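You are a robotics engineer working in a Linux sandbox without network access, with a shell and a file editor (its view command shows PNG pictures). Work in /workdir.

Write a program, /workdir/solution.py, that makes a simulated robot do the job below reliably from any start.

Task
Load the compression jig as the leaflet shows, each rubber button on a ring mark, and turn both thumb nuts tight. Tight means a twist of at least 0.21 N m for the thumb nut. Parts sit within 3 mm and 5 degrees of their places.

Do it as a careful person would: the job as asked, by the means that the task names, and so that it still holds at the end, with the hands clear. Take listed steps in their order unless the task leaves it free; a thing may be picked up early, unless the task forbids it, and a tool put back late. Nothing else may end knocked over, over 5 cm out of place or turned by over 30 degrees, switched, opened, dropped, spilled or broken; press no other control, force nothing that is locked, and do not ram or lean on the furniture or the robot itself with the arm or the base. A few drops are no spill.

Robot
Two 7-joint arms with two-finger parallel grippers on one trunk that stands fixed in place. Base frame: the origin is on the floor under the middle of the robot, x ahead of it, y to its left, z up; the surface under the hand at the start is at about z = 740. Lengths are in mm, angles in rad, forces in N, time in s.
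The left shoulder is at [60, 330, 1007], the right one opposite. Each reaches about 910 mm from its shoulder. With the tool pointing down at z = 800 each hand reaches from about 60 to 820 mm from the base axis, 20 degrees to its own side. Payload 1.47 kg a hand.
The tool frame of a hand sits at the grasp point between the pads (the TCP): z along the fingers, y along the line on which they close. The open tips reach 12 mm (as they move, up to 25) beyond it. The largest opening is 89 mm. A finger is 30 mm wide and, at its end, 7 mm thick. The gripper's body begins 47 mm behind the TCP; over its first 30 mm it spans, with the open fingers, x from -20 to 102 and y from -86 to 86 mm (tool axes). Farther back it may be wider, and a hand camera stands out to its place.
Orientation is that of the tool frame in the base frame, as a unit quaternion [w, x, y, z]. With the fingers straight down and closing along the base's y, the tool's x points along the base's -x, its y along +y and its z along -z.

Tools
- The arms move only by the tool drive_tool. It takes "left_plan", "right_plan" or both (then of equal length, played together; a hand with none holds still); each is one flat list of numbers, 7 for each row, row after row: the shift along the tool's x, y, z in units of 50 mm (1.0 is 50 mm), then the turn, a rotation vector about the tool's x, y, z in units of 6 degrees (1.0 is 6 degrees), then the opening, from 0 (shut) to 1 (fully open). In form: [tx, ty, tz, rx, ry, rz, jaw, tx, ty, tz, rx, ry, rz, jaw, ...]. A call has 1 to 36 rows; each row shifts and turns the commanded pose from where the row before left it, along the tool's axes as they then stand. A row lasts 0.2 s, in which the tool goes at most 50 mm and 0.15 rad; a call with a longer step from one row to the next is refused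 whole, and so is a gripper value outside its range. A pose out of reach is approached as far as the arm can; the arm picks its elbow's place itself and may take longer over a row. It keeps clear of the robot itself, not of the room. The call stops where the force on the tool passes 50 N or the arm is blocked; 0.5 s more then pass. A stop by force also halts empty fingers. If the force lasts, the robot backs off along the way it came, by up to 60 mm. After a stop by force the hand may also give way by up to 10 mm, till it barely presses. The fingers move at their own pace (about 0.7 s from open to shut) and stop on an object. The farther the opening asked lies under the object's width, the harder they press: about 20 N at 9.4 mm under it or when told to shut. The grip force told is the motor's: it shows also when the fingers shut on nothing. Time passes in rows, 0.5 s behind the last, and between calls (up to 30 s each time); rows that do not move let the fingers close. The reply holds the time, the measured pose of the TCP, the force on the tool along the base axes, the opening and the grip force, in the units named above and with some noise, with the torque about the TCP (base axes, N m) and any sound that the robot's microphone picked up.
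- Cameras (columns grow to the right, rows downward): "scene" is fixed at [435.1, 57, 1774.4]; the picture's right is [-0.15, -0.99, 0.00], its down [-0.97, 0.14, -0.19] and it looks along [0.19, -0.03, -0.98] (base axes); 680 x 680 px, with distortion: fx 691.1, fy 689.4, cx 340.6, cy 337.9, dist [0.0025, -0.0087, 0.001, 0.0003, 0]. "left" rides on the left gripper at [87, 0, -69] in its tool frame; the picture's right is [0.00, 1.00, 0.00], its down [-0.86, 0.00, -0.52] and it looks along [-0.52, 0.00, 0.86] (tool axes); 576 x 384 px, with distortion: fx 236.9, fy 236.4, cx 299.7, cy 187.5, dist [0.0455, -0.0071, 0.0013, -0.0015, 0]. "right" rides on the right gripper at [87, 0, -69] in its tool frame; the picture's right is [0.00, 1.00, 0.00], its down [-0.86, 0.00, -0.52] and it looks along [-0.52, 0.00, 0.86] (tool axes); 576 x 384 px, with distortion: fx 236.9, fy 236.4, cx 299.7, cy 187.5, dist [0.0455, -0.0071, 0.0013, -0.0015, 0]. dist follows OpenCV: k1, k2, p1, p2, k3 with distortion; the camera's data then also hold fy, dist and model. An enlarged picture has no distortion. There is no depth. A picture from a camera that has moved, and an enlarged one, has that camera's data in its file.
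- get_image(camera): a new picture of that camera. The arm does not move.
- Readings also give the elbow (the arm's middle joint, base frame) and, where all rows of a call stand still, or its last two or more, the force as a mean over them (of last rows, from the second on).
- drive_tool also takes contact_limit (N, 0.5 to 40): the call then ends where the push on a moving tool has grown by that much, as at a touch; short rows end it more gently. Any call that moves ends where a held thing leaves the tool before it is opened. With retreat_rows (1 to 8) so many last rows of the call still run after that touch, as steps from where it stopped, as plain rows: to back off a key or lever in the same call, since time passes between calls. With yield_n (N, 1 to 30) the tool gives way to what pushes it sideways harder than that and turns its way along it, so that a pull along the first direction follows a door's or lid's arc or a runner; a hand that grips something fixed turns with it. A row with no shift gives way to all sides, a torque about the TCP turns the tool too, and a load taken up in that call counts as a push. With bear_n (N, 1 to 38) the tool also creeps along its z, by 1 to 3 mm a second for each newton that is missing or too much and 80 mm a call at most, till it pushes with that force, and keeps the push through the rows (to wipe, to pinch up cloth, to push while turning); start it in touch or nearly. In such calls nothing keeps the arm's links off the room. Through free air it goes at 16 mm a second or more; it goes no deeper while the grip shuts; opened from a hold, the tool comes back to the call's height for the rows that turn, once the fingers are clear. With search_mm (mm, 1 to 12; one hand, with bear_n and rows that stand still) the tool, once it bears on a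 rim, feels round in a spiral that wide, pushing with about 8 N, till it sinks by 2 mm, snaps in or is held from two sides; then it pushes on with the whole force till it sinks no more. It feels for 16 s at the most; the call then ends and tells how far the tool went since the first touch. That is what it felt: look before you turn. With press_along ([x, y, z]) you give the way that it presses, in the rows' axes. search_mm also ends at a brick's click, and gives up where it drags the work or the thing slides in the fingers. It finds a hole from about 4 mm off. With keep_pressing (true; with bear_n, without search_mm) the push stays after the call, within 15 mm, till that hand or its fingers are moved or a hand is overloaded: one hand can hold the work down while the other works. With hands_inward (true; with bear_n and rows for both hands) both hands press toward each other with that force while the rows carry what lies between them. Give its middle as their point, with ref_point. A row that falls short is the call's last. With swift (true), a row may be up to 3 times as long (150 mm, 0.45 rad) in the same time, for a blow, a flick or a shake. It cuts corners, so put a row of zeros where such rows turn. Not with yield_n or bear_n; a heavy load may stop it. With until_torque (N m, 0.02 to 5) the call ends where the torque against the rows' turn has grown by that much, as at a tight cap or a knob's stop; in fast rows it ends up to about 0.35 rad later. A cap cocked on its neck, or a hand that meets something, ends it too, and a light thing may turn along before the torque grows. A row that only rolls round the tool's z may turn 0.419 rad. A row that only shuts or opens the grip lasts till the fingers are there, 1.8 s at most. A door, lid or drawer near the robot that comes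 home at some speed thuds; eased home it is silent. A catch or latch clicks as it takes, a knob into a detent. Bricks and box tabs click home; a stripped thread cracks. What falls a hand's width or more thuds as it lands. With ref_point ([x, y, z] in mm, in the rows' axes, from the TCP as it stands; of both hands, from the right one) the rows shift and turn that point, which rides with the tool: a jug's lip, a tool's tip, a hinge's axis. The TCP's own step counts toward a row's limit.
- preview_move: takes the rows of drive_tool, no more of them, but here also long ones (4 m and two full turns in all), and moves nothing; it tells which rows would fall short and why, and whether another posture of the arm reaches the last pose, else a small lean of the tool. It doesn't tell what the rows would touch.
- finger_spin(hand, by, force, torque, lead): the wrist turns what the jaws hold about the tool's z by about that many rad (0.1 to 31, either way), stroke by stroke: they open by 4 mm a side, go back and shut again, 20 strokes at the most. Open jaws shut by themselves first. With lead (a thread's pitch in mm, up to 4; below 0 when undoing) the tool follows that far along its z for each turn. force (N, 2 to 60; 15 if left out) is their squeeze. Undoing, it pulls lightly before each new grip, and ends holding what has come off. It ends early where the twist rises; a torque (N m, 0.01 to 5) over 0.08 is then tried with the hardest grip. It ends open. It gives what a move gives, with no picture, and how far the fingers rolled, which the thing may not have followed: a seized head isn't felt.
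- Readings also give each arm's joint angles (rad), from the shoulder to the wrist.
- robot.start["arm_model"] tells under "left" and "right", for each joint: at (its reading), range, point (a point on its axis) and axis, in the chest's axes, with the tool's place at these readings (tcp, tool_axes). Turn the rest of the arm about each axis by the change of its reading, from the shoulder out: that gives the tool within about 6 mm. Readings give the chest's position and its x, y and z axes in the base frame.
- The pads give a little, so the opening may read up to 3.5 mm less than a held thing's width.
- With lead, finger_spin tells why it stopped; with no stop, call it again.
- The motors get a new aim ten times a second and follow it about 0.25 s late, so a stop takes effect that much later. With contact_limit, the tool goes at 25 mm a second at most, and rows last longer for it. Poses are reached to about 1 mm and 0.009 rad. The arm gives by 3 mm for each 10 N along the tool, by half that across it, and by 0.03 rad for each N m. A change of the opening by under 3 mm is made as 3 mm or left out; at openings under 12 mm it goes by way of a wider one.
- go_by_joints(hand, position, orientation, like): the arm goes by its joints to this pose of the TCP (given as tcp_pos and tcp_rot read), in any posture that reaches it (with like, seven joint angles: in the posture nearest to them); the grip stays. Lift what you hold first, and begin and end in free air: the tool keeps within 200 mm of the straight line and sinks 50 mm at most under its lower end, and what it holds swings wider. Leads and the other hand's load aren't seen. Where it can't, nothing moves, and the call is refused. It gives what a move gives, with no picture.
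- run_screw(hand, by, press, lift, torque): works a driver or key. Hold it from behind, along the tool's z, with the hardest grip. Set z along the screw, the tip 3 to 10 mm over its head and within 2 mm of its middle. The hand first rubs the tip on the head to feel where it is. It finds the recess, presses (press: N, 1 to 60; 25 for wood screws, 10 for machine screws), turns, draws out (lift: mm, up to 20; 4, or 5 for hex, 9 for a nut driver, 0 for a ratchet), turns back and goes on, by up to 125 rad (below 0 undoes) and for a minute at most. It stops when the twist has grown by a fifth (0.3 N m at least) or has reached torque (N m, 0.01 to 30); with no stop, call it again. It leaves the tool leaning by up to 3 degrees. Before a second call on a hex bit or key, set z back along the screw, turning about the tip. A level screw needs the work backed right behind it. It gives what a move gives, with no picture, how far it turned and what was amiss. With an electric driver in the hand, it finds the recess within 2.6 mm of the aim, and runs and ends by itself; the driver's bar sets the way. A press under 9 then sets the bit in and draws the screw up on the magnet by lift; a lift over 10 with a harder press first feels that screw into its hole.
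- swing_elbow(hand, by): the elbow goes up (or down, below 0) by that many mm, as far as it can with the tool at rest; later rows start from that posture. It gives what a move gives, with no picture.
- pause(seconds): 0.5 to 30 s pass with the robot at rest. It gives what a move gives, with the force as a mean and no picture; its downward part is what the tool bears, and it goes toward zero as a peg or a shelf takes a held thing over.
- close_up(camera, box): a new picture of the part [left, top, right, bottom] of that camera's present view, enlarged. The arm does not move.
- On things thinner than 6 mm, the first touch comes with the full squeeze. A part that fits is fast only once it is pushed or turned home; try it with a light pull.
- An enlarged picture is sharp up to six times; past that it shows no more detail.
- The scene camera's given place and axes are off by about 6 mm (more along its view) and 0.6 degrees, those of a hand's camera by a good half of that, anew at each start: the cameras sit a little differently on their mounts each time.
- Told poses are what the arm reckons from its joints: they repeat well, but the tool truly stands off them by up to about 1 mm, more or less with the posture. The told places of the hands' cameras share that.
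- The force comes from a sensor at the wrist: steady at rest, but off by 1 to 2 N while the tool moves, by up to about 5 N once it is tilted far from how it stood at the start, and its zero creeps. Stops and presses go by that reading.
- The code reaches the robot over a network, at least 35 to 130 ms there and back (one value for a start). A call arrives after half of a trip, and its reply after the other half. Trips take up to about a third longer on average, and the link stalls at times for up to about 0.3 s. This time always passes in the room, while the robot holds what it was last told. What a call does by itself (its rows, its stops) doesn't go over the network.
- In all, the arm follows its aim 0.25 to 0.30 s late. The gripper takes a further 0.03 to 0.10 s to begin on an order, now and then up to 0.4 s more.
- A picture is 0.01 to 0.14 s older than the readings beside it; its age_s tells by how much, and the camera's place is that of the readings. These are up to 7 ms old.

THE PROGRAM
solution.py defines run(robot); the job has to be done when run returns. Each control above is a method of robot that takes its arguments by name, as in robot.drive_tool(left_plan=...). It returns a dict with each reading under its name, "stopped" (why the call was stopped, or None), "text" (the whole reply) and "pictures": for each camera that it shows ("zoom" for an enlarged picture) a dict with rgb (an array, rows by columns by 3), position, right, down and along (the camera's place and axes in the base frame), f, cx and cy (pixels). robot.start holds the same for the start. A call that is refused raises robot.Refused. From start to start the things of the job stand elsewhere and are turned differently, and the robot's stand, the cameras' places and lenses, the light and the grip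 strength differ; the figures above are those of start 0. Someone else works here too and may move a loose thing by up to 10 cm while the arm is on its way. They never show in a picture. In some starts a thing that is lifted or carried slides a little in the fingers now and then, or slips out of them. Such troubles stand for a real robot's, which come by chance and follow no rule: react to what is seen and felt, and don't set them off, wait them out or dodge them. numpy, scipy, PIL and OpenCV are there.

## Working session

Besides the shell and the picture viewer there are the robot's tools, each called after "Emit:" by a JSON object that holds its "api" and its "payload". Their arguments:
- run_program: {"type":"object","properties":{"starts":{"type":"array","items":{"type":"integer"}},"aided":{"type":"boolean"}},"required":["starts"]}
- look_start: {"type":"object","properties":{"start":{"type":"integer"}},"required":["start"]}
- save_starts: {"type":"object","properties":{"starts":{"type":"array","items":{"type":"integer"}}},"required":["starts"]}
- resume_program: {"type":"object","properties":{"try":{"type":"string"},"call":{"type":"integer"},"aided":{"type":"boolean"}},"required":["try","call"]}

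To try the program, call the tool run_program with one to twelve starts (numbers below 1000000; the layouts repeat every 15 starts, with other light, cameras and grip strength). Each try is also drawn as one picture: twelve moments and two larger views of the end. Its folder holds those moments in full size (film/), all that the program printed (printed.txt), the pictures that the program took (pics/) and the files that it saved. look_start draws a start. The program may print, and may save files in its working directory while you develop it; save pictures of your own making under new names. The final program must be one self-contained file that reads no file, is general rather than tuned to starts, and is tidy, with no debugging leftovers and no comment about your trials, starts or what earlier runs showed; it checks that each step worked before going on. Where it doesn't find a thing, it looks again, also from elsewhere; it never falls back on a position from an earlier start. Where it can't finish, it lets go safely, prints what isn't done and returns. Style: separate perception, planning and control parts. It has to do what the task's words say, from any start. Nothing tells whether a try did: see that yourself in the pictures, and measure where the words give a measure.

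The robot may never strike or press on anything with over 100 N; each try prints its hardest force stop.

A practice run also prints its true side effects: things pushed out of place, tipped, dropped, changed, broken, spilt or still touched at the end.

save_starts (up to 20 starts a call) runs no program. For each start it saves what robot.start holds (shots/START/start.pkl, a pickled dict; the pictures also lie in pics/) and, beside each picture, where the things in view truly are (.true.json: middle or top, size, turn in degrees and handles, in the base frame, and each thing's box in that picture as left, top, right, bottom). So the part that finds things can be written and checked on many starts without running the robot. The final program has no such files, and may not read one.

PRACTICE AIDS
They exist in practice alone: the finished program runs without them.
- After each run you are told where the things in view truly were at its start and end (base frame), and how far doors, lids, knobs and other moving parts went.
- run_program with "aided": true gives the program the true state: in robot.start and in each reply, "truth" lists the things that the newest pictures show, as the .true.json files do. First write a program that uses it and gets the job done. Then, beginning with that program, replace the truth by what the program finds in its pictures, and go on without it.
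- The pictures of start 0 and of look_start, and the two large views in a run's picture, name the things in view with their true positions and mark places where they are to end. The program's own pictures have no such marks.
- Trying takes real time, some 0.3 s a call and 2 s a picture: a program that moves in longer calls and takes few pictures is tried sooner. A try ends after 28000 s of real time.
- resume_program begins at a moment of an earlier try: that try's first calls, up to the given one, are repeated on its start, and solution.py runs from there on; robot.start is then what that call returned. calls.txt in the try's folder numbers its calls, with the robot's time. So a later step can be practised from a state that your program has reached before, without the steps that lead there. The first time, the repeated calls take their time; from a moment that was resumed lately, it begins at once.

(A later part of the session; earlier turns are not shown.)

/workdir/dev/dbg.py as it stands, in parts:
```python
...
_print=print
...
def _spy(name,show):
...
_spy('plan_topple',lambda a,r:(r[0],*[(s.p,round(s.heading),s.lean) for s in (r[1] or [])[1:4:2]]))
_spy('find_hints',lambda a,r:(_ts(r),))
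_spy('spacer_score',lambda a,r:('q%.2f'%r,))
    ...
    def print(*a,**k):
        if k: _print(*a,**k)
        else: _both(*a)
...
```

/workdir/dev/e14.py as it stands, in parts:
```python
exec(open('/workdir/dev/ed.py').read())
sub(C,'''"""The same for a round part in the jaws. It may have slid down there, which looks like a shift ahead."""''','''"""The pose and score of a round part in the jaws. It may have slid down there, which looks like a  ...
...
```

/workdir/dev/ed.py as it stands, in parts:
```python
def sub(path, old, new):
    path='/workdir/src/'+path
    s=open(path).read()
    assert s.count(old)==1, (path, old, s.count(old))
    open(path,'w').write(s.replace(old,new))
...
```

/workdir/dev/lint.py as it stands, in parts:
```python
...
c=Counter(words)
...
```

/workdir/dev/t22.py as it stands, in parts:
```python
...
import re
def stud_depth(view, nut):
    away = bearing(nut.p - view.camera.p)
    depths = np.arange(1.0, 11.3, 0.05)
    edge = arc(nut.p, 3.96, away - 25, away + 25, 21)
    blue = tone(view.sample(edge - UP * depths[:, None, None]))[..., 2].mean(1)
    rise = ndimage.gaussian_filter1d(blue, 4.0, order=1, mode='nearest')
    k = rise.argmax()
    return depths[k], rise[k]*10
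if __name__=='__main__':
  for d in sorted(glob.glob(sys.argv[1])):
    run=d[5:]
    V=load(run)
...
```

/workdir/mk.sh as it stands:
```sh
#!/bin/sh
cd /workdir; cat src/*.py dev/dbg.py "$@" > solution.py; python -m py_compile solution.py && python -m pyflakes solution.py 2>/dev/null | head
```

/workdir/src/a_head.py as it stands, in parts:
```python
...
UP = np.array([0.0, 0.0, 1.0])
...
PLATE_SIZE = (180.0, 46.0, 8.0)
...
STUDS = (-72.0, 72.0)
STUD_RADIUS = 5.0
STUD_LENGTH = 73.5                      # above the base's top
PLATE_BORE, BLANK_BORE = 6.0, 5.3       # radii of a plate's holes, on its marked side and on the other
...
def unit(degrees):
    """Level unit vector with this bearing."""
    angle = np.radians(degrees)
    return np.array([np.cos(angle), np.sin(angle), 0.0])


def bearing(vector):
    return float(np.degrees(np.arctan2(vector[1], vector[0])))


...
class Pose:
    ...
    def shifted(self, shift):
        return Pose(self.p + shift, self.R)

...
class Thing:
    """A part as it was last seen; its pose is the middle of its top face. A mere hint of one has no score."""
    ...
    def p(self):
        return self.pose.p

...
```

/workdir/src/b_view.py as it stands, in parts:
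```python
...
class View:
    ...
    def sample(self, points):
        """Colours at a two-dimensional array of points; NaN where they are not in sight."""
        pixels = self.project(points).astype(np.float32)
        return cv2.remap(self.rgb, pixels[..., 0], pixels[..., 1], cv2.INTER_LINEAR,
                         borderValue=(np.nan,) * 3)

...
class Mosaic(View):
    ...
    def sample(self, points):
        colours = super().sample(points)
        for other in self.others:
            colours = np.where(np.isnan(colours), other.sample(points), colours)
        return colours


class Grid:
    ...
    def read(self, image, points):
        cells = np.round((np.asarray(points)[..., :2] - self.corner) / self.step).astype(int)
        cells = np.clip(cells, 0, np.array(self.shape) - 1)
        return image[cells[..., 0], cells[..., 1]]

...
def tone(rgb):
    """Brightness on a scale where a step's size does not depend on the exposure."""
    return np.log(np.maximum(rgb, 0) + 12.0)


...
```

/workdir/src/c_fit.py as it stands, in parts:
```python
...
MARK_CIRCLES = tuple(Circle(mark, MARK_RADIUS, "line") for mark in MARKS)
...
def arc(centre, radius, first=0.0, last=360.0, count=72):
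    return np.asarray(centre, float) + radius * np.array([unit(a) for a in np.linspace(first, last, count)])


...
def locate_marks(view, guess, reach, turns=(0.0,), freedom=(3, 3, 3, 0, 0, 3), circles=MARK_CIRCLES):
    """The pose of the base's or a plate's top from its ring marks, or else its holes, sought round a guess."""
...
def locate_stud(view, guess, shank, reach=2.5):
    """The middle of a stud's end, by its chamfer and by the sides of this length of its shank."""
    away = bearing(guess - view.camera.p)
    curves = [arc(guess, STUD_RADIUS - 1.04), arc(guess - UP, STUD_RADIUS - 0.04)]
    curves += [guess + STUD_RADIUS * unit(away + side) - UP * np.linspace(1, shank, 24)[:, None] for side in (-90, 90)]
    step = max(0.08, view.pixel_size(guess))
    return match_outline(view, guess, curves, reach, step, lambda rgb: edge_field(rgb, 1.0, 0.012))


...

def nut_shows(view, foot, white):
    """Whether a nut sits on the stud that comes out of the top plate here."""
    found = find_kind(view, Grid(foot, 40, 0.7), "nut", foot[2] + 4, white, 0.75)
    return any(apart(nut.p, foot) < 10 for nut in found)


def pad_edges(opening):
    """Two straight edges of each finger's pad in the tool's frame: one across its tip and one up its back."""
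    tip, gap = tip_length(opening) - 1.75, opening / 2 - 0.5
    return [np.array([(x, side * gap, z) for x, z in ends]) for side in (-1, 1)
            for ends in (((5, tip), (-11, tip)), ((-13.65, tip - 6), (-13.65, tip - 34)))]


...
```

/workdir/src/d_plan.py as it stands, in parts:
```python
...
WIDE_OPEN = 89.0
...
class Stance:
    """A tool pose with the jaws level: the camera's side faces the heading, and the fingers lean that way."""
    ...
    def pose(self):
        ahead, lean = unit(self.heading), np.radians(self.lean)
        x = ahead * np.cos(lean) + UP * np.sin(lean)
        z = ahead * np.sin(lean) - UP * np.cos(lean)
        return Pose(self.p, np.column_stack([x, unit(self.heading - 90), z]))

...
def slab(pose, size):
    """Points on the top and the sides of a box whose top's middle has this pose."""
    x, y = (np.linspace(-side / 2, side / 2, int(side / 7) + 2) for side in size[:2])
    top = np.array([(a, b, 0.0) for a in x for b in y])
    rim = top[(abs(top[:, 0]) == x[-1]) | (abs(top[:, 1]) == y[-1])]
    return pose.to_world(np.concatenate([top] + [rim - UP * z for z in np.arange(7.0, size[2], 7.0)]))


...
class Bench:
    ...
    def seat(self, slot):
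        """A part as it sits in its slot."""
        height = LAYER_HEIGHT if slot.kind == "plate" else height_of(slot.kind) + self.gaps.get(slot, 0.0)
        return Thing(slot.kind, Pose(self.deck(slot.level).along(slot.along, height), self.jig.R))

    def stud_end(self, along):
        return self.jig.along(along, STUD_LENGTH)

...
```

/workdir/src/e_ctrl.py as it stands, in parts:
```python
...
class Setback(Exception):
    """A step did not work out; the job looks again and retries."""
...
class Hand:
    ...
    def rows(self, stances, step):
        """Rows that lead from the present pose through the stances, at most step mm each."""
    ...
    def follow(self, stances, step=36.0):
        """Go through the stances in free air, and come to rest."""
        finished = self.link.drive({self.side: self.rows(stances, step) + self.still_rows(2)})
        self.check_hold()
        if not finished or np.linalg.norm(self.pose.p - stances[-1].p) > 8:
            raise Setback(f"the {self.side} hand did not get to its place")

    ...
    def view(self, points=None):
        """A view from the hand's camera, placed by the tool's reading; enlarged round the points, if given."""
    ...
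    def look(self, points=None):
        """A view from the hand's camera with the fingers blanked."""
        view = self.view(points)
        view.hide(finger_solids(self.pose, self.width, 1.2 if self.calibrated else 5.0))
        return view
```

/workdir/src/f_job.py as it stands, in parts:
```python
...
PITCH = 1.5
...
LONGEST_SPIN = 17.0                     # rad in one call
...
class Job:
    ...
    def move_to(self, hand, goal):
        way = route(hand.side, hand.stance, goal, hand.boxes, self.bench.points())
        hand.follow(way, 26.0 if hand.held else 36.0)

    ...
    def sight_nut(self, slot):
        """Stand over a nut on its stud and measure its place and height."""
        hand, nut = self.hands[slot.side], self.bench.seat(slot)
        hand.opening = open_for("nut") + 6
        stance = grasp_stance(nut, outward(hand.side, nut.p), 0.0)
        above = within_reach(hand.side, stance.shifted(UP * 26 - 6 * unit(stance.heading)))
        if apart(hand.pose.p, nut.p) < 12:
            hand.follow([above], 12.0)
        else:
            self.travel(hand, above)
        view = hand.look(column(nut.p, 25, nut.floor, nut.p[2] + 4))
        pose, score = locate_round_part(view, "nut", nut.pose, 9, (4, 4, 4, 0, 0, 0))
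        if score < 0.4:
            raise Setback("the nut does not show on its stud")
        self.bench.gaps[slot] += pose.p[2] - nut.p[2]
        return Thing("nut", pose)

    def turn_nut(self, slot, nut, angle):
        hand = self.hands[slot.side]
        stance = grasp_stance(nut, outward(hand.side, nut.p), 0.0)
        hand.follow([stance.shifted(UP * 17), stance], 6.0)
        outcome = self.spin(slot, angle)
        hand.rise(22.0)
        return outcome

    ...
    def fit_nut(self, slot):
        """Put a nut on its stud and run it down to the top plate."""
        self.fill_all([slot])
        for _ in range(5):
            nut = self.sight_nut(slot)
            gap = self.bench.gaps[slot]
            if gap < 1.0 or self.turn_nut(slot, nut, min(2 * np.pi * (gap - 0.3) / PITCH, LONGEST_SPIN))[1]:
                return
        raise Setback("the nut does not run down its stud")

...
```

View /workdir/pics/a.png

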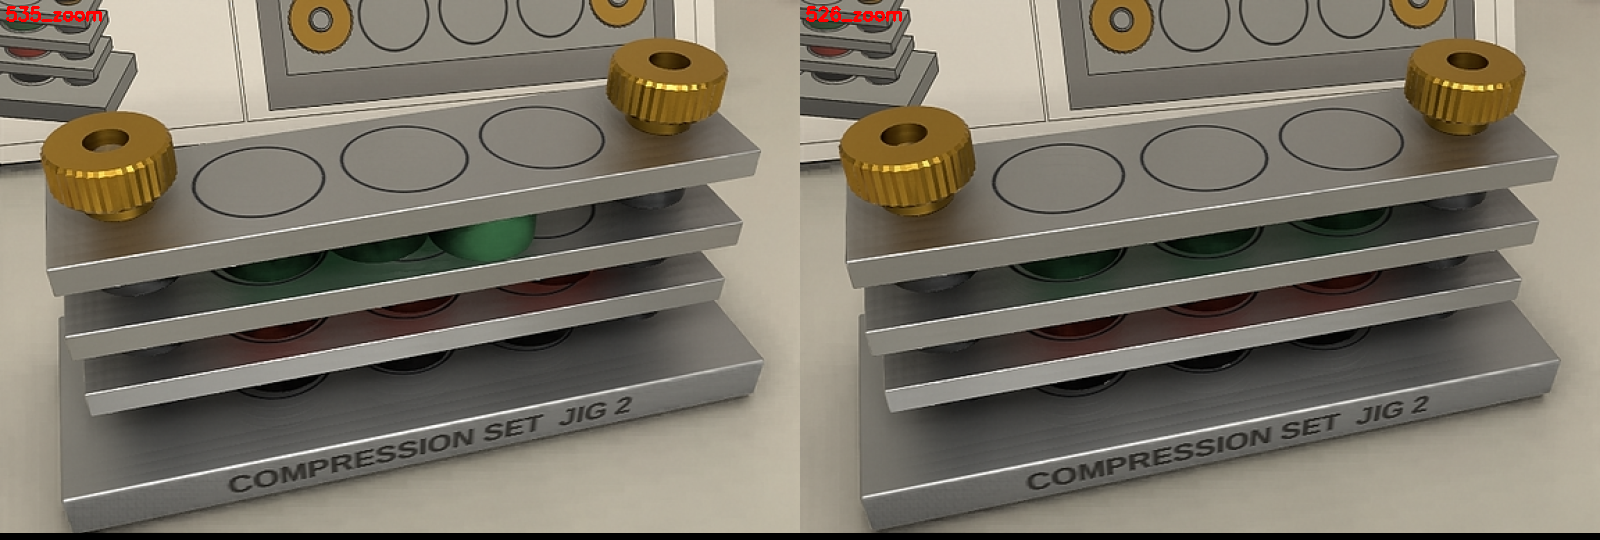

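```bash
cd /workdir; cat dev/ed.py; cat > /tmp/e.py <<'E'
exec(open('/workdir/dev/ed.py').read())
sub(A,'''STUD_RADIUS = 5.0
''','''STUD_RADIUS, STUD_FACE = 5.0, 3.96      # radii of a stud and of its flat end
''')
sub(C,'''    curves = [arc(guess, STUD_RADIUS - 1.04), arc''','''    curves = [arc(guess, STUD_FACE), arc''')
sub(C,'''def pad_edges(opening):''','''def stud_depth(view, nut):
    """How deep the stud's end lies under a nut's top, by its far edge as it shows in the bore; or None."""
    away = bearing(nut.p - view.camera.p)
    depths = np.arange(0.5, 11.3, 0.05)
    edges = arc(nut.p, STUD_FACE, away - 25, away + 25, 21) - UP * depths[:, None, None]
    blue = tone(view.sample(edges))[..., 2].mean(1)     # steel reflects it and brass does not
    rises = np.nan_to_num(ndimage.gaussian_filter1d(blue, 4.0, order=1, mode="nearest"))
    return float(depths[rises.argmax()]) if rises.max() > 0.035 else None


def pad_edges(opening):''')
sub(J,'''        """Stand over a nut on its stud and measure its place and height."""
        hand, nut = self.hands[slot.side], self.bench.seat(slot)
''','''        """Stand over a nut on its stud, and measure its place and how far down the stud it is."""
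        hand, bench, nut = self.hands[slot.side], self.bench, self.bench.seat(slot)
''')
sub(J,'''        self.bench.gaps[slot] += pose.p[2] - nut.p[2]
        return Thing("nut", pose)
''','''        depth = stud_depth(view, pose)      # unlike a height, this reads alike in both hands' cameras
        if depth is None and pose.p[2] < bench.stud_end(slot.along)[2] + 6:
            raise Setback("the stud does not show in the nut")
        bench.gaps[slot] += (pose.p[2] if depth is None else bench.stud_end(slot.along)[2] + depth) - nut.p[2]
        return Thing("nut", pose)
''')
sub(J,'''            if gap < 1.0 or self.turn_nut(slot, nut, min(2 * np.pi * (gap - 0.3) / PITCH, LONGEST_SPIN))[1]:''',
'''            if gap < 1.2 or self.turn_nut(slot, nut, min(2 * np.pi * (gap - 0.6) / PITCH, LONGEST_SPIN))[1]:''')
E
python /tmp/e.py; cat >> dev/dbg.py <<'E'
E
python - <<'E'
s=open('/workdir/dev/dbg.py').read()
s=s.replace("_spy('find_hints'","_spy('stud_depth',lambda a,r:(r,))\n_spy('find_hints'")
open('/workdir/dev/dbg.py','w').write(s)
E
cat > dev/side.py <<'E'

def _side(job):
    h=job.hands['left'];h.opening=WIDE_OPEN;j=job.bench.jig.p
    job.move_to(h,Stance(np.array([j[0]-180,j[1]+60,900]),-15.,0.))
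    h.follow([Stance(np.array([j[0]-160,j[1]+45,850]),-15.,80.)])
    h.look(slab(job.bench.jig.shifted(UP*60),(200,60,60)))
    t=job.link.robot.get_image(camera='left').get('truth')
    if t:
        jig=[x for x in t if 'jig base' in x['name']][0];c=np.array(jig['centre']);u=unit(jig['yaw'])[:2]
        e=[(round((x['centre'][2]-762)/20),round(min(np.linalg.norm(np.array(x['centre'][:2])-c[:2]-k*38*u) for k in(-1,0,1)),1)) for x in t if 'button' in x['name']]
        _print('offsets',sorted(e))
_work0=Job.work
def _work(self):
    r=_work0(self)
    _print('gaps',[round(g,2) for g in self.bench.gaps.values()])
    _side(self)
    return r
Job.work=_work
E
./mk.sh dev/side.py; python dev/lint.py
```

```text
def sub(path, old, new):
    path='/workdir/src/'+path
    s=open(path).read()
    assert s.count(old)==1, (path, old, s.count(old))
    open(path,'w').write(s.replace(old,new))
def between(path, a, b, new):
    path='/workdir/src/'+path
    s=open(path).read()
    assert s.count(a)==1, (path,a,s.count(a))
    i=s.index(a); j=len(s) if b is None else s.index(b,i)
    open(path,'w').write(s[:i]+new+s[j:])
    return s[i:j]
A,B,C,P,E,J='a_head.py','b_view.py','c_fit.py','d_plan.py','e_ctrl.py','f_job.py'
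undefined top x
undefined top y
2407 lines
```

Emit:
{"api": "run_program", "payload": {"starts": [6012,5111,5106,4029,4043,4009], "aided": true}}

```text
start 6012: the program ran to its end; ended at 1168 s after 469 calls; force stops 0; side effects: none; picture: runs/049_start6012/film.png
truly, at the start (base frame, mm): jig base middle [758.0, -15.0, 785.0], turned -90.0 degrees; rubber button middle [561.0, -192.0, 746.0], turned -72.0 degrees; rubber button middle [816.0, -226.0, 746.0], turned -61.0 degrees; rubber button middle [628.0, -179.0, 746.0], turned -104.0 degrees; spacer ring middle [520.0, 2.0, 745.0], turned -93.0 degrees; spacer ring middle [601.0, 67.0, 745.0], turned -70.0 degrees; steel plate middle [609.0, 210.0, 758.0], turned -89.0 degrees; rubber button middle [635.0, -230.0, 746.0], turned -73.0 degrees; rubber button middle [718.0, -296.0, 746.0], turned -100.0 degrees; rubber button middle [751.0, -149.0, 746.0], turned -96.0 degrees; spacer ring middle [550.0, 51.0, 745.0], turned -66.0 degrees; spacer ring middle [624.0, 5.0, 745.0], turned -95.0 degrees; steel plate middle [689.0, 211.0, 758.0], turned -89.0 degrees; rubber button middle [604.0, -292.0, 746.0], turned -57.0 degrees; rubber button middle [687.0, -166.0, 746.0], turned -80.0 degrees; rubber button middle [746.0, -227.0, 746.0], turned -115.0 degrees
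truly, at the end (base frame, mm): jig base middle [719.0, 0.0, 785.0], turned -90.0 degrees; rubber button middle [719.0, 37.0, 762.0], turned -12.0 degrees; rubber button middle [718.0, -1.0, 762.0], turned -1.0 degrees; rubber button middle [720.0, -38.0, 762.0], turned -134.0 degrees; spacer ring middle [719.0, 72.0, 801.0], turned -72.0 degrees; spacer ring middle [719.0, 72.0, 781.0], turned -57.0 degrees; steel plate middle [719.0, -1.0, 812.0], turned -90.0 degrees; rubber button middle [719.0, 37.0, 782.0], turned -2.0 degrees; rubber button middle [718.0, -2.0, 782.0], turned -30.0 degrees; rubber button middle [717.0, -39.0, 782.0], turned -16.0 degrees; spacer ring middle [719.0, -72.0, 801.0], turned -87.0 degrees; spacer ring middle [720.0, -73.0, 781.0], turned -104.0 degrees; steel plate middle [719.0, -1.0, 772.0], turned -90.0 degrees; rubber button middle [719.0, 36.0, 802.0], turned 23.0 degrees; rubber button middle [719.0, -1.0, 802.0], turned -20.0 degrees; rubber button middle [717.0, -38.0, 802.0], turned -55.0 degrees
gaps [np.float64(-2.04), np.float64(-2.19)]
offsets [(0, np.float64(1.0)), (0, np.float64(1.0)), (0, np.float64(1.4)), (1, np.float64(1.0)), (1, np.float64(2.2)), (1, np.float64(2.2)), (2, np.float64(1.0)), (2, np.float64(2.0)), (2, np.float64(2.0))]
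real 1509 s, cpu 34 s

start 5111: the program ran to its end; ended at 1363 s after 558 calls; force stops 0; side effects: none; picture: runs/049_start5111/film.png
truly, at the start (base frame, mm): jig base middle [758.0, -15.0, 785.0], turned -90.0 degrees; rubber button middle [636.0, -190.0, 746.0], turned -62.0 degrees; rubber button middle [707.0, -251.0, 746.0], turned -97.0 degrees; rubber button middle [762.0, -340.0, 746.0], turned -66.0 degrees; spacer ring middle [682.0, -53.0, 745.0], turned -86.0 degrees; spacer ring middle [680.0, 67.0, 745.0], turned -111.0 degrees; steel plate middle [545.0, 191.0, 758.0], turned -90.0 degrees; rubber button middle [569.0, -217.0, 746.0], turned -101.0 degrees; rubber button middle [681.0, -353.0, 746.0], turned -111.0 degrees; rubber button middle [738.0, -167.0, 746.0], turned -104.0 degrees; spacer ring middle [552.0, 8.0, 745.0], turned -123.0 degrees; spacer ring middle [672.0, 8.0, 745.0], turned -104.0 degrees; steel plate middle [625.0, 191.0, 758.0], turned -90.0 degrees; rubber button middle [586.0, -294.0, 746.0], turned -79.0 degrees; rubber button middle [687.0, -199.0, 746.0], turned -90.0 degrees; rubber button middle [790.0, -263.0, 746.0], turned -86.0 degrees
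truly, at the end (base frame, mm): jig base middle [721.0, -1.0, 785.0], turned -90.0 degrees; rubber button middle [721.0, 37.0, 762.0], turned 8.0 degrees; rubber button middle [721.0, -1.0, 762.0], turned -28.0 degrees; rubber button middle [721.0, -40.0, 762.0], turned -115.0 degrees; spacer ring middle [721.0, -73.0, 761.0], turned -106.0 degrees; spacer ring middle [721.0, 71.0, 761.0], turned -131.0 degrees; steel plate middle [721.0, -1.0, 812.0], turned -90.0 degrees; rubber button middle [722.0, 36.0, 782.0], turned -22.0 degrees; rubber button middle [722.0, -1.0, 782.0], turned -41.0 degrees; rubber button middle [722.0, -40.0, 782.0], turned -44.0 degrees; spacer ring middle [722.0, 71.0, 801.0], turned -115.0 degrees; spacer ring middle [721.0, -72.0, 801.0], turned -124.0 degrees; steel plate middle [722.0, -2.0, 792.0], turned -90.0 degrees; rubber button middle [721.0, 36.0, 802.0], turned 1.0 degrees; rubber button middle [722.0, -2.0, 802.0], turned -29.0 degrees; rubber button middle [721.0, -39.0, 802.0], turned -26.0 degrees
gaps [np.float64(-2.15), np.float64(-2.4)]
offsets [(0, np.float64(0.0)), (0, np.float64(0.0)), (0, np.float64(1.0)), (1, np.float64(1.0)), (1, np.float64(1.4)), (1, np.float64(1.4)), (2, np.float64(0.0)), (2, np.float64(1.0)), (2, np.float64(1.4))]
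real 1715 s, cpu 39 s

start 5106: the program ran to its end; ended at 1338 s after 552 calls; force stops 0; side effects: none; picture: runs/049_start5106/film.png
truly, at the start (base frame, mm): jig base middle [758.0, -15.0, 785.0], turned -90.0 degrees; rubber button middle [606.0, -165.0, 746.0], turned -103.0 degrees; rubber button middle [553.0, -204.0, 746.0], turned -90.0 degrees; rubber button middle [816.0, -202.0, 746.0], turned -91.0 degrees; spacer ring middle [553.0, 113.0, 745.0], turned -65.0 degrees; spacer ring middle [674.0, -7.0, 745.0], turned -97.0 degrees; steel plate middle [623.0, 236.0, 758.0], turned -97.0 degrees; rubber button middle [639.0, -224.0, 746.0], turned -85.0 degrees; rubber button middle [703.0, -243.0, 746.0], turned -89.0 degrees; rubber button middle [755.0, -191.0, 746.0], turned -92.0 degrees; spacer ring middle [631.0, 65.0, 745.0], turned -106.0 degrees; spacer ring middle [692.0, 88.0, 745.0], turned -92.0 degrees; steel plate middle [702.0, 226.0, 758.0], turned -97.0 degrees; rubber button middle [689.0, -342.0, 746.0], turned -90.0 degrees; rubber button middle [691.0, -159.0, 746.0], turned -91.0 degrees; rubber button middle [769.0, -268.0, 746.0], turned -98.0 degrees
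truly, at the end (base frame, mm): jig base middle [719.0, -1.0, 785.0], turned -90.0 degrees; rubber button middle [720.0, -38.0, 762.0], turned -143.0 degrees; rubber button middle [719.0, 37.0, 762.0], turned -21.0 degrees; rubber button middle [719.0, -2.0, 762.0], turned -32.0 degrees; spacer ring middle [720.0, 71.0, 801.0], turned -64.0 degrees; spacer ring middle [719.0, -72.0, 761.0], turned -101.0 degrees; steel plate middle [720.0, -1.0, 812.0], turned -90.0 degrees; rubber button middle [720.0, 35.0, 782.0], turned -117.0 degrees; rubber button middle [720.0, -3.0, 782.0], turned -29.0 degrees; rubber button middle [719.0, -40.0, 782.0], turned -32.0 degrees; spacer ring middle [720.0, 71.0, 781.0], turned -106.0 degrees; spacer ring middle [719.0, 71.0, 761.0], turned -93.0 degrees; steel plate middle [719.0, -2.0, 772.0], turned -90.0 degrees; rubber button middle [720.0, 36.0, 802.0], turned -11.0 degrees; rubber button middle [720.0, -2.0, 802.0], turned -41.0 degrees; rubber button middle [718.0, -40.0, 802.0], turned -39.0 degrees
#73 Setback: the nut part has left the right hand
#114 Setback: the nut lay collar up and has been turned over
#279 Setback: the red part has left the right hand
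gaps [np.float64(-2.2), np.float64(-2.3)]
offsets [(0, np.float64(0.0)), (0, np.float64(1.0)), (0, np.float64(1.4)), (1, np.float64(1.0)), (1, np.float64(2.2)), (1, np.float64(2.2)), (2, np.float64(1.4)), (2, np.float64(1.4)), (2, np.float64(1.4))]
real 1622 s, cpu 56 s

start 4029: the program ran to its end; ended at 952 s after 502 calls; force stops 0; side effects: none; picture: runs/049_start4029/film.png
truly, at the start (base frame, mm): jig base middle [758.0, -15.0, 785.0], turned -90.0 degrees; rubber button middle [571.0, -190.0, 746.0], turned -86.0 degrees; rubber button middle [674.0, -238.0, 746.0], turned -97.0 degrees; rubber button middle [782.0, -329.0, 746.0], turned -109.0 degrees; spacer ring middle [680.0, -42.0, 745.0], turned -102.0 degrees; spacer ring middle [678.0, 24.0, 745.0], turned -90.0 degrees; steel plate middle [559.0, 199.0, 758.0], turned -87.0 degrees; rubber button middle [616.0, -254.0, 746.0], turned -97.0 degrees; rubber button middle [683.0, -300.0, 746.0], turned -57.0 degrees; rubber button middle [740.0, -177.0, 746.0], turned -66.0 degrees; spacer ring middle [536.0, 2.0, 745.0], turned -118.0 degrees; spacer ring middle [599.0, 62.0, 745.0], turned -66.0 degrees; steel plate middle [639.0, 204.0, 758.0], turned -87.0 degrees; rubber button middle [699.0, -359.0, 746.0], turned -111.0 degrees; rubber button middle [665.0, -189.0, 746.0], turned -105.0 degrees; rubber button middle [792.0, -178.0, 746.0], turned -107.0 degrees
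truly, at the end (base frame, mm): jig base middle [720.0, -4.0, 785.0], turned -90.0 degrees; rubber button middle [720.0, -42.0, 762.0], turned -115.0 degrees; rubber button middle [721.0, 33.0, 762.0], turned 23.0 degrees; rubber button middle [721.0, -4.0, 762.0], turned -46.0 degrees; spacer ring middle [720.0, -76.0, 761.0], turned -101.0 degrees; spacer ring middle [720.0, 69.0, 761.0], turned -88.0 degrees; steel plate middle [559.0, 199.0, 758.0], turned -87.0 degrees; rubber button middle [616.0, -254.0, 746.0], turned -97.0 degrees; rubber button middle [683.0, -300.0, 746.0], turned -57.0 degrees; rubber button middle [748.0, -179.0, 746.0], turned -69.0 degrees; spacer ring middle [536.0, 2.0, 745.0], turned -118.0 degrees; spacer ring middle [720.0, 68.0, 770.0], turned -57.0 degrees; steel plate middle [639.0, 204.0, 758.0], turned -87.0 degrees; rubber button middle [699.0, -359.0, 746.0], turned -111.0 degrees; rubber button middle [665.0, -189.0, 746.0], turned -105.0 degrees; rubber button middle [792.0, -178.0, 746.0], turned -107.0 degrees
#177 Setback: the ring mark does not show
#220 Setback: the ring mark does not show
#244 Setback: the ring mark does not show
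#268 Setback: the ring mark does not show
#291 Setback: the ring mark does not show
#314 Setback: the ring mark does not show
#337 Setback: the ring mark does not show
#359 Setback: the ring mark does not show
#381 Setback: the ring mark does not show
#403 Setback: the ring mark does not show
#425 Setback: the ring mark does not show
#447 Setback: the ring mark does not show
#469 Setback: the ring mark does not show
#491 Setback: the ring mark does not show
gaps []
offsets [(-1, np.float64(153.9)), (-1, np.float64(157.0)), (-1, np.float64(236.1)), (-1, np.float64(260.6)), (-1, np.float64(317.7)), (0, np.float64(0.0)), (0, np.float64(1.0)), (0, np.float64(1.4)), (4, np.float64(22.1))]
#501 Not done: the nuts are not tight; parts not in the jig: 3 red, 3 green, 2 spacer, 2 nut, 2 plate
real 869 s, cpu 102 s

start 4043: the program ran to its end; ended at 1183 s after 477 calls; force stops 0; side effects: none; picture: runs/049_start4043/film.png
truly, at the start (base frame, mm): jig base middle [758.0, -15.0, 785.0], turned -90.0 degrees; rubber button middle [575.0, -173.0, 746.0], turned -92.0 degrees; rubber button middle [705.0, -248.0, 746.0], turned -91.0 degrees; rubber button middle [741.0, -340.0, 746.0], turned -63.0 degrees; spacer ring middle [688.0, 24.0, 745.0], turned -97.0 degrees; spacer ring middle [646.0, 73.0, 745.0], turned -85.0 degrees; steel plate middle [623.0, 195.0, 758.0], turned -78.0 degrees; rubber button middle [596.0, -239.0, 746.0], turned -96.0 degrees; rubber button middle [681.0, -300.0, 746.0], turned -108.0 degrees; rubber button middle [738.0, -186.0, 746.0], turned -87.0 degrees; spacer ring middle [540.0, 77.0, 745.0], turned -119.0 degrees; spacer ring middle [593.0, 13.0, 745.0], turned -127.0 degrees; steel plate middle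 [701.0, 211.0, 758.0], turned -78.0 degrees; rubber button middle [596.0, -314.0, 746.0], turned -92.0 degrees; rubber button middle [805.0, -237.0, 746.0], turned -82.0 degrees; rubber button middle [755.0, -252.0, 746.0], turned -100.0 degrees
truly, at the end (base frame, mm): jig base middle [718.0, 0.0, 785.0], turned -90.0 degrees; rubber button middle [717.0, -39.0, 762.0], turned -128.0 degrees; rubber button middle [720.0, 37.0, 762.0], turned -21.0 degrees; rubber button middle [718.0, -2.0, 762.0], turned 7.0 degrees; spacer ring middle [719.0, 72.0, 781.0], turned -64.0 degrees; steel plate middle [719.0, -1.0, 792.0], turned -91.0 degrees; rubber button middle [719.0, 37.0, 782.0], turned -27.0 degrees; rubber button middle [719.0, -1.0, 782.0], turned -39.0 degrees; rubber button middle [719.0, -40.0, 782.0], turned -27.0 degrees; spacer ring middle [719.0, 72.0, 801.0], turned -110.0 degrees; spacer ring middle [719.0, -72.0, 801.0], turned -136.0 degrees; steel plate middle [718.0, -1.0, 772.0], turned -90.0 degrees; rubber button middle [720.0, 36.0, 802.0], turned -14.0 degrees; rubber button middle [719.0, -41.0, 802.0], turned -22.0 degrees; rubber button middle [719.0, -1.0, 802.0], turned -40.0 degrees; spacer ring middle [717.0, -73.0, 761.0], turned -78.0 degrees
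gaps [np.float64(-2.24), np.float64(-2.35)]
offsets [(0, np.float64(1.4)), (0, np.float64(2.0)), (0, np.float64(2.2)), (1, np.float64(1.4)), (1, np.float64(1.4)), (1, np.float64(2.2)), (2, np.float64(1.4)), (2, np.float64(2.8)), (2, np.float64(3.2))]
real 1437 s, cpu 37 s

start 4009: the program ran to its end; ended at 1220 s after 488 calls; force stops 0; side effects: none; picture: runs/049_start4009/film.png
truly, at the start (base frame, mm): jig base middle [758.0, -15.0, 785.0], turned -90.0 degrees; rubber button middle [592.0, -194.0, 746.0], turned -93.0 degrees; rubber button middle [665.0, -241.0, 746.0], turned -90.0 degrees; rubber button middle [794.0, -347.0, 746.0], turned -121.0 degrees; spacer ring middle [674.0, 47.0, 745.0], turned -84.0 degrees; spacer ring middle [592.0, 64.0, 745.0], turned -87.0 degrees; steel plate middle [600.0, 223.0, 758.0], turned -82.0 degrees; rubber button middle [641.0, -188.0, 746.0], turned -103.0 degrees; rubber button middle [563.0, -269.0, 746.0], turned -125.0 degrees; rubber button middle [769.0, -184.0, 746.0], turned -80.0 degrees; spacer ring middle [540.0, 13.0, 745.0], turned -80.0 degrees; spacer ring middle [635.0, -1.0, 745.0], turned -88.0 degrees; steel plate middle [679.0, 233.0, 758.0], turned -82.0 degrees; rubber button middle [717.0, -368.0, 746.0], turned -109.0 degrees; rubber button middle [700.0, -170.0, 746.0], turned -97.0 degrees; rubber button middle [769.0, -257.0, 746.0], turned -108.0 degrees
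truly, at the end (base frame, mm): jig base middle [720.0, 0.0, 785.0], turned -90.0 degrees; rubber button middle [720.0, 36.0, 762.0], turned -24.0 degrees; rubber button middle [720.0, -1.0, 762.0], turned -30.0 degrees; rubber button middle [718.0, -38.0, 762.0], turned -172.0 degrees; spacer ring middle [721.0, 72.0, 761.0], turned -79.0 degrees; spacer ring middle [721.0, 72.0, 781.0], turned -79.0 degrees; steel plate middle [719.0, 0.0, 812.0], turned -90.0 degrees; rubber button middle [721.0, 0.0, 782.0], turned -44.0 degrees; rubber button middle [721.0, 38.0, 782.0], turned -55.0 degrees; rubber button middle [720.0, -39.0, 782.0], turned -20.0 degrees; spacer ring middle [720.0, 72.0, 801.0], turned -70.0 degrees; spacer ring middle [719.0, -73.0, 781.0], turned -98.0 degrees; steel plate middle [720.0, 0.0, 772.0], turned -90.0 degrees; rubber button middle [721.0, -1.0, 802.0], turned -40.0 degrees; rubber button middle [720.0, 38.0, 802.0], turned -27.0 degrees; rubber button middle [720.0, -40.0, 802.0], turned -48.0 degrees
gaps [np.float64(-2.09), np.float64(-2.19)]
offsets [(0, np.float64(1.0)), (0, np.float64(2.0)), (0, np.float64(2.0)), (1, np.float64(1.0)), (1, np.float64(1.0)), (1, np.float64(1.0)), (2, np.float64(0.0)), (2, np.float64(1.4)), (2, np.float64(2.0))]
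real 1575 s, cpu 42 s
```

```bash
cd /workdir; cat dev/lg.sh; sh dev/lg.sh 049_start4029 128 180 190
```

```text
#!/bin/bash
# lg.sh RUN from to [width]
awk -v a=$2 -v b=$3 '{ if (match($0,/^  #[0-9]+/)) n=substr($0,4,RLENGTH-3)+0; if (n>=a && n<=b) print }' /workdir/runs/$1/log.txt | sed -E "s/ T \[[^]]*\]//; s/ j4,7 [-0-9.]+ [-0-9.]+//; s/\{'contact_limit': ([0-9.]+)\}/cl\1/; s/drive //; s/ t[0-9]+ / /; s/\{'stopped': .stopped in row ([0-9]+)[^:]*: (.{25}).*/STOP\1 \2/; s/locate_//; s/  +/ /g; s/\[0. 0. 0.\] //; s/\[ /[/g" | cut -c1-${4:-170}
 #128 l n3 [674.9 -5.4 881.5] F [1.0, 0.8, -1.3] w 88.9 0.0 
 #129 swing l n0 [674.9 -5.4 881.4] F [0.9, 0.8, -1.2] w 88.9 0.0 {'hand': 'left', 'by': 200.0} 
 #130 look l f445
 = jig [720.29 -5.12 756. ] 90.2 [-0.54 -0.01 0. ] [0. 0. -0.] q0.79
 = marks [720.51 -5.25 756.53] [-0.13 -0.23 -19.97] [0. 0. 0.03] q0.96
 = plan_filling r spacer(625,10)>(720,-77) l4 h30/20 d0 r10.6/12.1
 #131 l n18 [330.2 430.2 930.5] F [0.2, 0.0, -0.2] w 88.9 0.0 
 #132 r n18 [624. 9.6 825.1] F [0.0, 0.4, 0.3] w 34.6 0.0 
 #133 swing r n0 [624.5 9.9 825.2] F [-0.3, 0.6, 0.1] w 34.6 0.0 {'hand': 'right', 'by': 200.0} 
 #134 look r f237
 = upright spa(624,9)0.81 | spa(598,63)0.76
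 #135 r n5 [623.7 9. 782.3] F [0.0, 0.3, 0.1] w 34.6 0.0 
 #136 r n6 [623.3 8.5 767.8] F [0.2, 0.2, 0.3] w 34.6 0.1 cl4.0 
 #137 r n1 [623.3 8.6 767.8] F [0.2, 0.3, 0.3] w 24.1 28.0 
 #138 r n4 [623.5 8.5 791.4] F [-0.4, 0.2, -0.3] w 24.1 27.7 
 #139 r n9 [701.4 -84. 871.9] F [0.3, 0.3, -0.2] w 24.1 28.0 
 #140 swing r n0 [701.3 -83.9 871.9] F [0.2, 0.3, -0.1] w 24.1 27.6 {'hand': 'right', 'by': 200.0} 
 #141 look r f739
 = held_part spacer [701.9 -83.59 853.5 ] [-0.25 0.1 0. ] q0.67
 = stud [719.38 -75.27 829.5 ] [-1.21 1.85 0. ] q0.77
 #142 r n6 [718.5 -76. 867.3] F [0.2, 0.4, 0.0] w 24.1 28.2 
 #143 r n3 [719. -75.1 863.4] F [0.1, 0.3, 0.2] w 24.1 27.8 
 #144 r n9 [719.2 -75.1 850.8] F [0.0, 0.2, 0.0] w 24.1 28.2 cl5.0 
 #145 r n11 [718.5 -75. 813. ] F [0.0, 0.4, 0.1] w 24.1 27.8 cl7.0 
 #146 r n8 [718.5 -75.4 804.1] F [0.4, 0.3, 0.0] w 24.1 28.0 cl5.0 
 #147 r n1 [718.5 -75.4 804.2] F [0.3, 0.4, 0.2] w 33.8 0.1 
 #148 r n6 [719. -75.8 863.5] F [0.0, 0.3, 0.3] w 33.8 0.0 
 = plan_filling l spacer(600,64)>(718,68) l4 h-30/-19 d0 r20.0/12.1
 #149 r n18 [328.9 -429.4 926.6] F [0.1, 0.2, 0.6] w 33.8 0.1 
 #150 l n16 [598.4 63.5 825.4] F [0.2, 0.1, -0.2] w 33.5 0.1 
 #151 swing l n0 [598.5 63.8 825.7] F [0.4, 0.2, 0.0] w 33.5 0.0 {'hand': 'left', 'by': 200.0} 
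 #152 look l f237
 = upright spa(599,62)0.79 | spa(536,2)0.75
 #153 l n5 [598.5 61.3 781.5] F [0.2, 0.5, -0.1] w 33.5 0.1 
 #154 l n6 [599.3 63.4 767.5] F [0.2, 0.3, -0.5] w 33.5 0.1 cl4.0 
 #155 l n1 [599.1 63.3 768.3] F [0.1, 0.2, -0.1] w 22.7 27.7 
 #156 l n4 [600.2 62.5 792.1] F [0.2, 0.4, -0.6] w 22.7 27.4 
 #157 l n8 [698.6 75.6 872.2] F [0.3, 0.3, -0.4] w 22.7 27.4 
 #158 swing l n0 [698.4 75.6 872.1] F [0.3, 0.5, -0.6] w 22.7 27.8 {'hand': 'left', 'by': 200.0} 
 #159 look l f790
 = held_part spacer [699.25 75.42 853.21] [0.07 0.2 0. ] q0.55
 = stud [719.97 67.69 829.5 ] [1.2 -1.05 0. ] q0.75
 #160 l n6 [719.9 68.2 867.2] F [0.0, 0.4, -0.3] w 22.7 27.5 
 #161 l n3 [719.6 67.1 863.8] F [0.1, 0.4, -0.3] w 22.7 28.1 
 #162 l n9 [719.6 66.8 852. ] F [0.4, 0.2, -0.5] w 22.7 27.6 cl5.0 
 #163 l n12 [719.5 67. 812.8] F [0.3, 0.3, -0.2] w 22.7 27.7 cl7.0 
 #164 l n7 [719.5 67. 805.8] F [0.4, 0.4, -0.1] w 22.7 27.7 cl5.0 
 #165 l n1 [719.4 67. 805.5] F [0.3, 0.5, -0.1] w 33.8 0.1 
 #166 l n6 [719.2 66.9 863.1] F [0.4, 0.4, -0.2] w 33.8 0.1 
 = plan_filling r red(738,-176)>(720,-42) l8 h10/70 d0 r20.0/8.3
 #167 l n18 [329.1 428.7 931. ] F [0.0, 0.1, -0.1] w 33.8 0.1 
 #168 r n17 [737.7 -176.5 825.6] F [0.3, 0.2, 0.3] w 38.9 0.0 
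 #169 swing r n0 [737.5 -176.4 825.6] F [0.2, 0.4, 0.3] w 38.9 0.2 {'hand': 'right', 'by': 200.0} 
 #170 look r f237
 = upright red(739,-176)0.93 | gre(792,-176)0.95 gre(675,-187)0.73
 #171 r n5 [738.2 -175.9 785.9] F [0.6, 0.8, 0.1] w 38.9 0.1 
 #172 r n8 [738.5 -175.7 767.9] F [0.2, 0.3, 0.1] w 38.9 0.0 cl4.0 
 #173 r n1 [738.5 -175.7 767.8] F [0.0, 0.5, 0.6] w 27.7 27.8 
 #174 r n4 [738.5 -175.7 792. ] F [0.1, 0.5, 0.2] w 27.7 28.0 
 #175 r n12 [712.3 -64.3 871.9] F [0.2, 0.4, 0.3] w 27.7 28.0 
 #176 swing r n0 [713. -64.2 872.8] F [0.2, 0.2, 0.3] w 27.7 28.0 {'hand': 'right', 'by': 200.0} 
 #177 look r f319
 = held_part red [713.09 -63.65 857.5 ] [-0.27 0.01 0. ] q0.42
 = marks [721.22 -4.26 776.5 ] [0.05 -0.94 0. ] [0. 0. 0.29] q0.19
!! Setback: the ring mark does not show
 #178 r n12 [738.6 -176.1 783.1] F [0.3, 0.4, 0.1] w 27.7 27.8 
 #179 swing r n0 [738.7 -176.1 783.4] F [0.2, 0.2, -0.1] w 27.7 28.2 {'hand': 'right', 'by': 200.0} 
 #180 r n8 [738.5 -176.5 768.3] F [0.2, 0.3, 0.1] w 27.7 27.3 cl3.0 
```

View /workdir/runs/049_start4029/film.png

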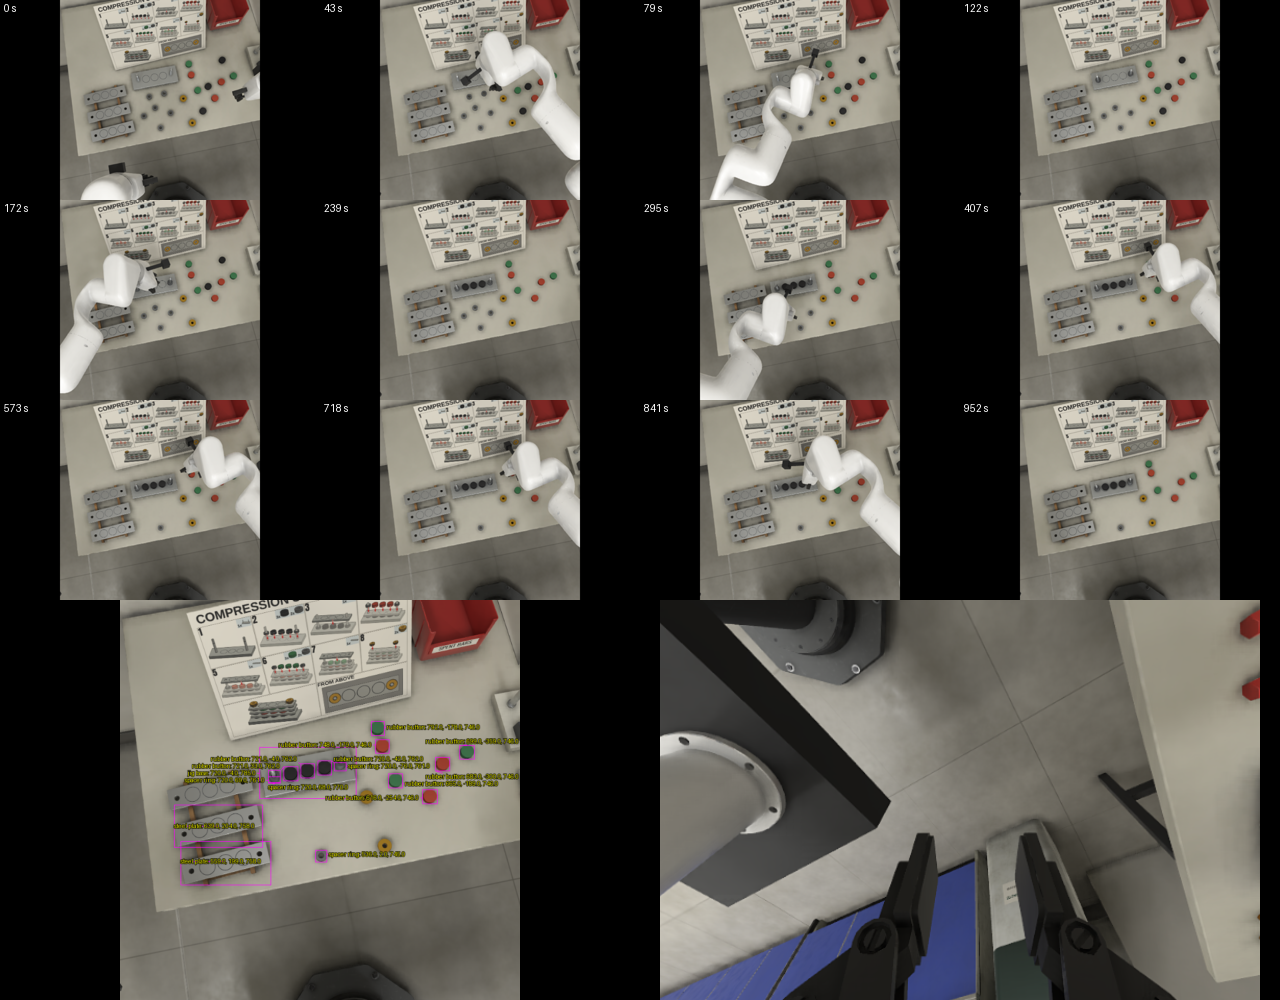

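```bash
cd /workdir; cat > /tmp/e.py <<'E'
exec(open('/workdir/dev/ed.py').read())
sub(C,'''def nut_shows(view, foot, white):''','''def plate_shows(view, top):
    """Whether a plate lies with its top here; the ring marks of a lower layer look alike but for their height."""
    seen, share = locate_marks(view, top, 3, circles=MARK_CIRCLES)
    return share > 0.5 and abs(seen.p[2] - top.p[2]) < PLATE_SIZE[2] / 2


def nut_shows(view, foot, white):''')
E
grep -h "= marks" runs/04[29]*/log.txt | awk '{print}' | sed -E 's/[][]/ /g' | awk '$8!=0 && ($5>770 || $8<-5) && $5<825 && $3>700 {print $5,$8,$NF}' | sort -k2 -n | awk '{printf "%s | ", $0} END {print ""}' | cut -c1-3500; cat dev/ver7.py
```

```text
import sys,glob,re,numpy as np
num=lambda s:[float(x) for x in re.findall(r'-?\d+\.?\d*',s)]
allo=[]
for d in sorted(glob.glob(sys.argv[1])):
    L=open(d+'/log.txt').read().split('\n')
    jig=None;last={};cur=[]
    for l in L:
        if '= locate_jig' in l: jig=num(l)[:4];cur=[]
        m=re.match(r'    = locate_round_part (black|red|green) ',l)
        if m and jig:
            p=np.array(num(l)[:2])-jig[:2];u=np.array([np.cos(np.radians(jig[3])),np.sin(np.radians(jig[3]))])
            cur.append(min(np.linalg.norm(p-k*38*u) for k in(-1,0,1)));last[m.group(1)]=list(cur)
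    sp=[l for l in L if ' finge ' in l][-2:]
    f=lambda l:l.split()[2]+':'+('torque' if 'rose to the torque' in l else 'NO')+'/'+re.search(r"rolled': '([-\d.]+)",l).group(1)
    allo+=sum(last.values(),[])
    print(d[5:],' | '.join(' '.join('%.1f'%x for x in v) for v in last.values()),'  ',*map(f,sp))
print(np.percentile(allo,[50,90,99,100]))
```

```bash
cd /workdir; cat > dev/t23.py <<'E'
import sys,glob,re,numpy as np
np.set_printoptions(precision=2,suppress=True,linewidth=200)
num=lambda s:[float(x) for x in re.findall(r'-?\d+\.?\d*',s)]
pl=[];rows=[]
for d in sorted(sum([glob.glob(a) for a in sys.argv[1:]],[])):
    L=open(d+'/log.txt').read().split('\n')
    jig=None;moves={};seen={};lastmove=None;held=None
    for i,l in enumerate(L):
        if '= locate_jig' in l:
            jig=num(l)[:4]
            if '= locate_marks' in L[i+1]:
                v=num(L[i+1]);pl.append((v[5],v[-1]))
        m=re.match(r'    = plan_filling (\w) (black|red|green)\(.*?\)>\((\d+),(-?\d+)\) l(\d+) h(-?\d+)/(-?\d+)',l)
        if m:
            k=int(round((int(m.group(4))-jig[1])/38));moves[(m.group(2),k)]=(m.group(1),int(m.group(5)),int(m.group(7)))
        m=re.match(r'    = locate_round_part (black|red|green) ',l)
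        if m and jig:
            p=np.array(num(l)[:2])-jig[:2];u=np.array([np.cos(np.radians(jig[3])),np.sin(np.radians(jig[3]))])
            k=int(round(p@u/38));seen[(m.group(1),k)]=p-k*38*u
    for key,o in seen.items():
        if key in moves:
            s,lean,h=moves[key];a=np.array([np.cos(np.radians(h)),np.sin(np.radians(h))])
            rows.append((s=='r',key[1],'black red green'.split().index(key[0]),lean,h,*o,o@a,o@[-a[1],a[0]]))
pl=np.array(pl)
hi=pl[pl[:,1]>.5]
print('plate checks share>.5:',len(hi),'dz',np.percentile(hi[:,0],[0,5,50,95,100]),'share',np.percentile(hi[:,1],[0,5,50]), 'low shares',np.sort(pl[pl[:,1]<=.5][:,1])[-8:])
print(hi[abs(hi[:,0])>2.5])
R=np.array(rows)
for r in (1,0):
  for k in(-1,0,1):
    m=R[(R[:,0]==r)&(R[:,1]==k)]
    if len(m): print('right' if r else 'left',k,len(m),'lean',m[:,3].mean().round(),'head',np.percentile(m[:,4],[0,50,100]),'xy',m[:,5:7].mean(0),'sd',m[:,5:7].std(0),'ahead/left',m[:,7:9].mean(0),'sd',m[:,7:9].std(0))
for lv in range(3):
    m=R[R[:,2]==lv];print('level',lv,m[:,5:7].mean(0),m[:,5:7].std(0))
print(np.percentile(np.hypot(*R[:,5:7].T),[50,90,99,100]))
E
python dev/t23.py 'runs/042*' 'runs/049*'
```

```text
plate checks share>.5: 53 dz [-19.97  -1.56  -0.9   -0.15   0.1 ] share [0.96 1.   1.  ] low shares [0.24 0.26 0.26 0.28 0.29 0.29 0.32 0.4 ]
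[[-19.79   0.96]
 [-19.97   0.96]]
right -1 39 lean 11.0 head [-50.  69.  89.] xy [ 0.22 -0.34] sd [0.87 0.8 ] ahead/left [-0.29 -0.39] sd [0.85 0.77]
right 0 52 lean 16.0 head [69. 69. 70.] xy [ 0.56 -0.76] sd [0.69 0.69] ahead/left [-0.51 -0.8 ] sd [0.67 0.7 ]
right 1 48 lean 24.0 head [79. 79. 80.] xy [ 0.5  -0.91] sd [0.55 0.97] ahead/left [-0.81 -0.66] sd [0.91 0.64]
left -1 13 lean 24.0 head [-80. -80. -79.] xy [0.48 0.95] sd [0.6 1.4] ahead/left [-0.84  0.65] sd [1.33 0.75]
left 1 4 lean 12.0 head [-80. -80. -79.] xy [ 0.79 -0.4 ] sd [0.56 0.48] ahead/left [0.54 0.71] sd [0.49 0.56]
level 0 [ 0.47 -0.27] [0.77 1.32]
level 1 [ 0.55 -0.61] [0.69 0.82]
level 2 [ 0.36 -0.79] [0.64 0.69]
[1.14 1.82 3.91 6.23]
```

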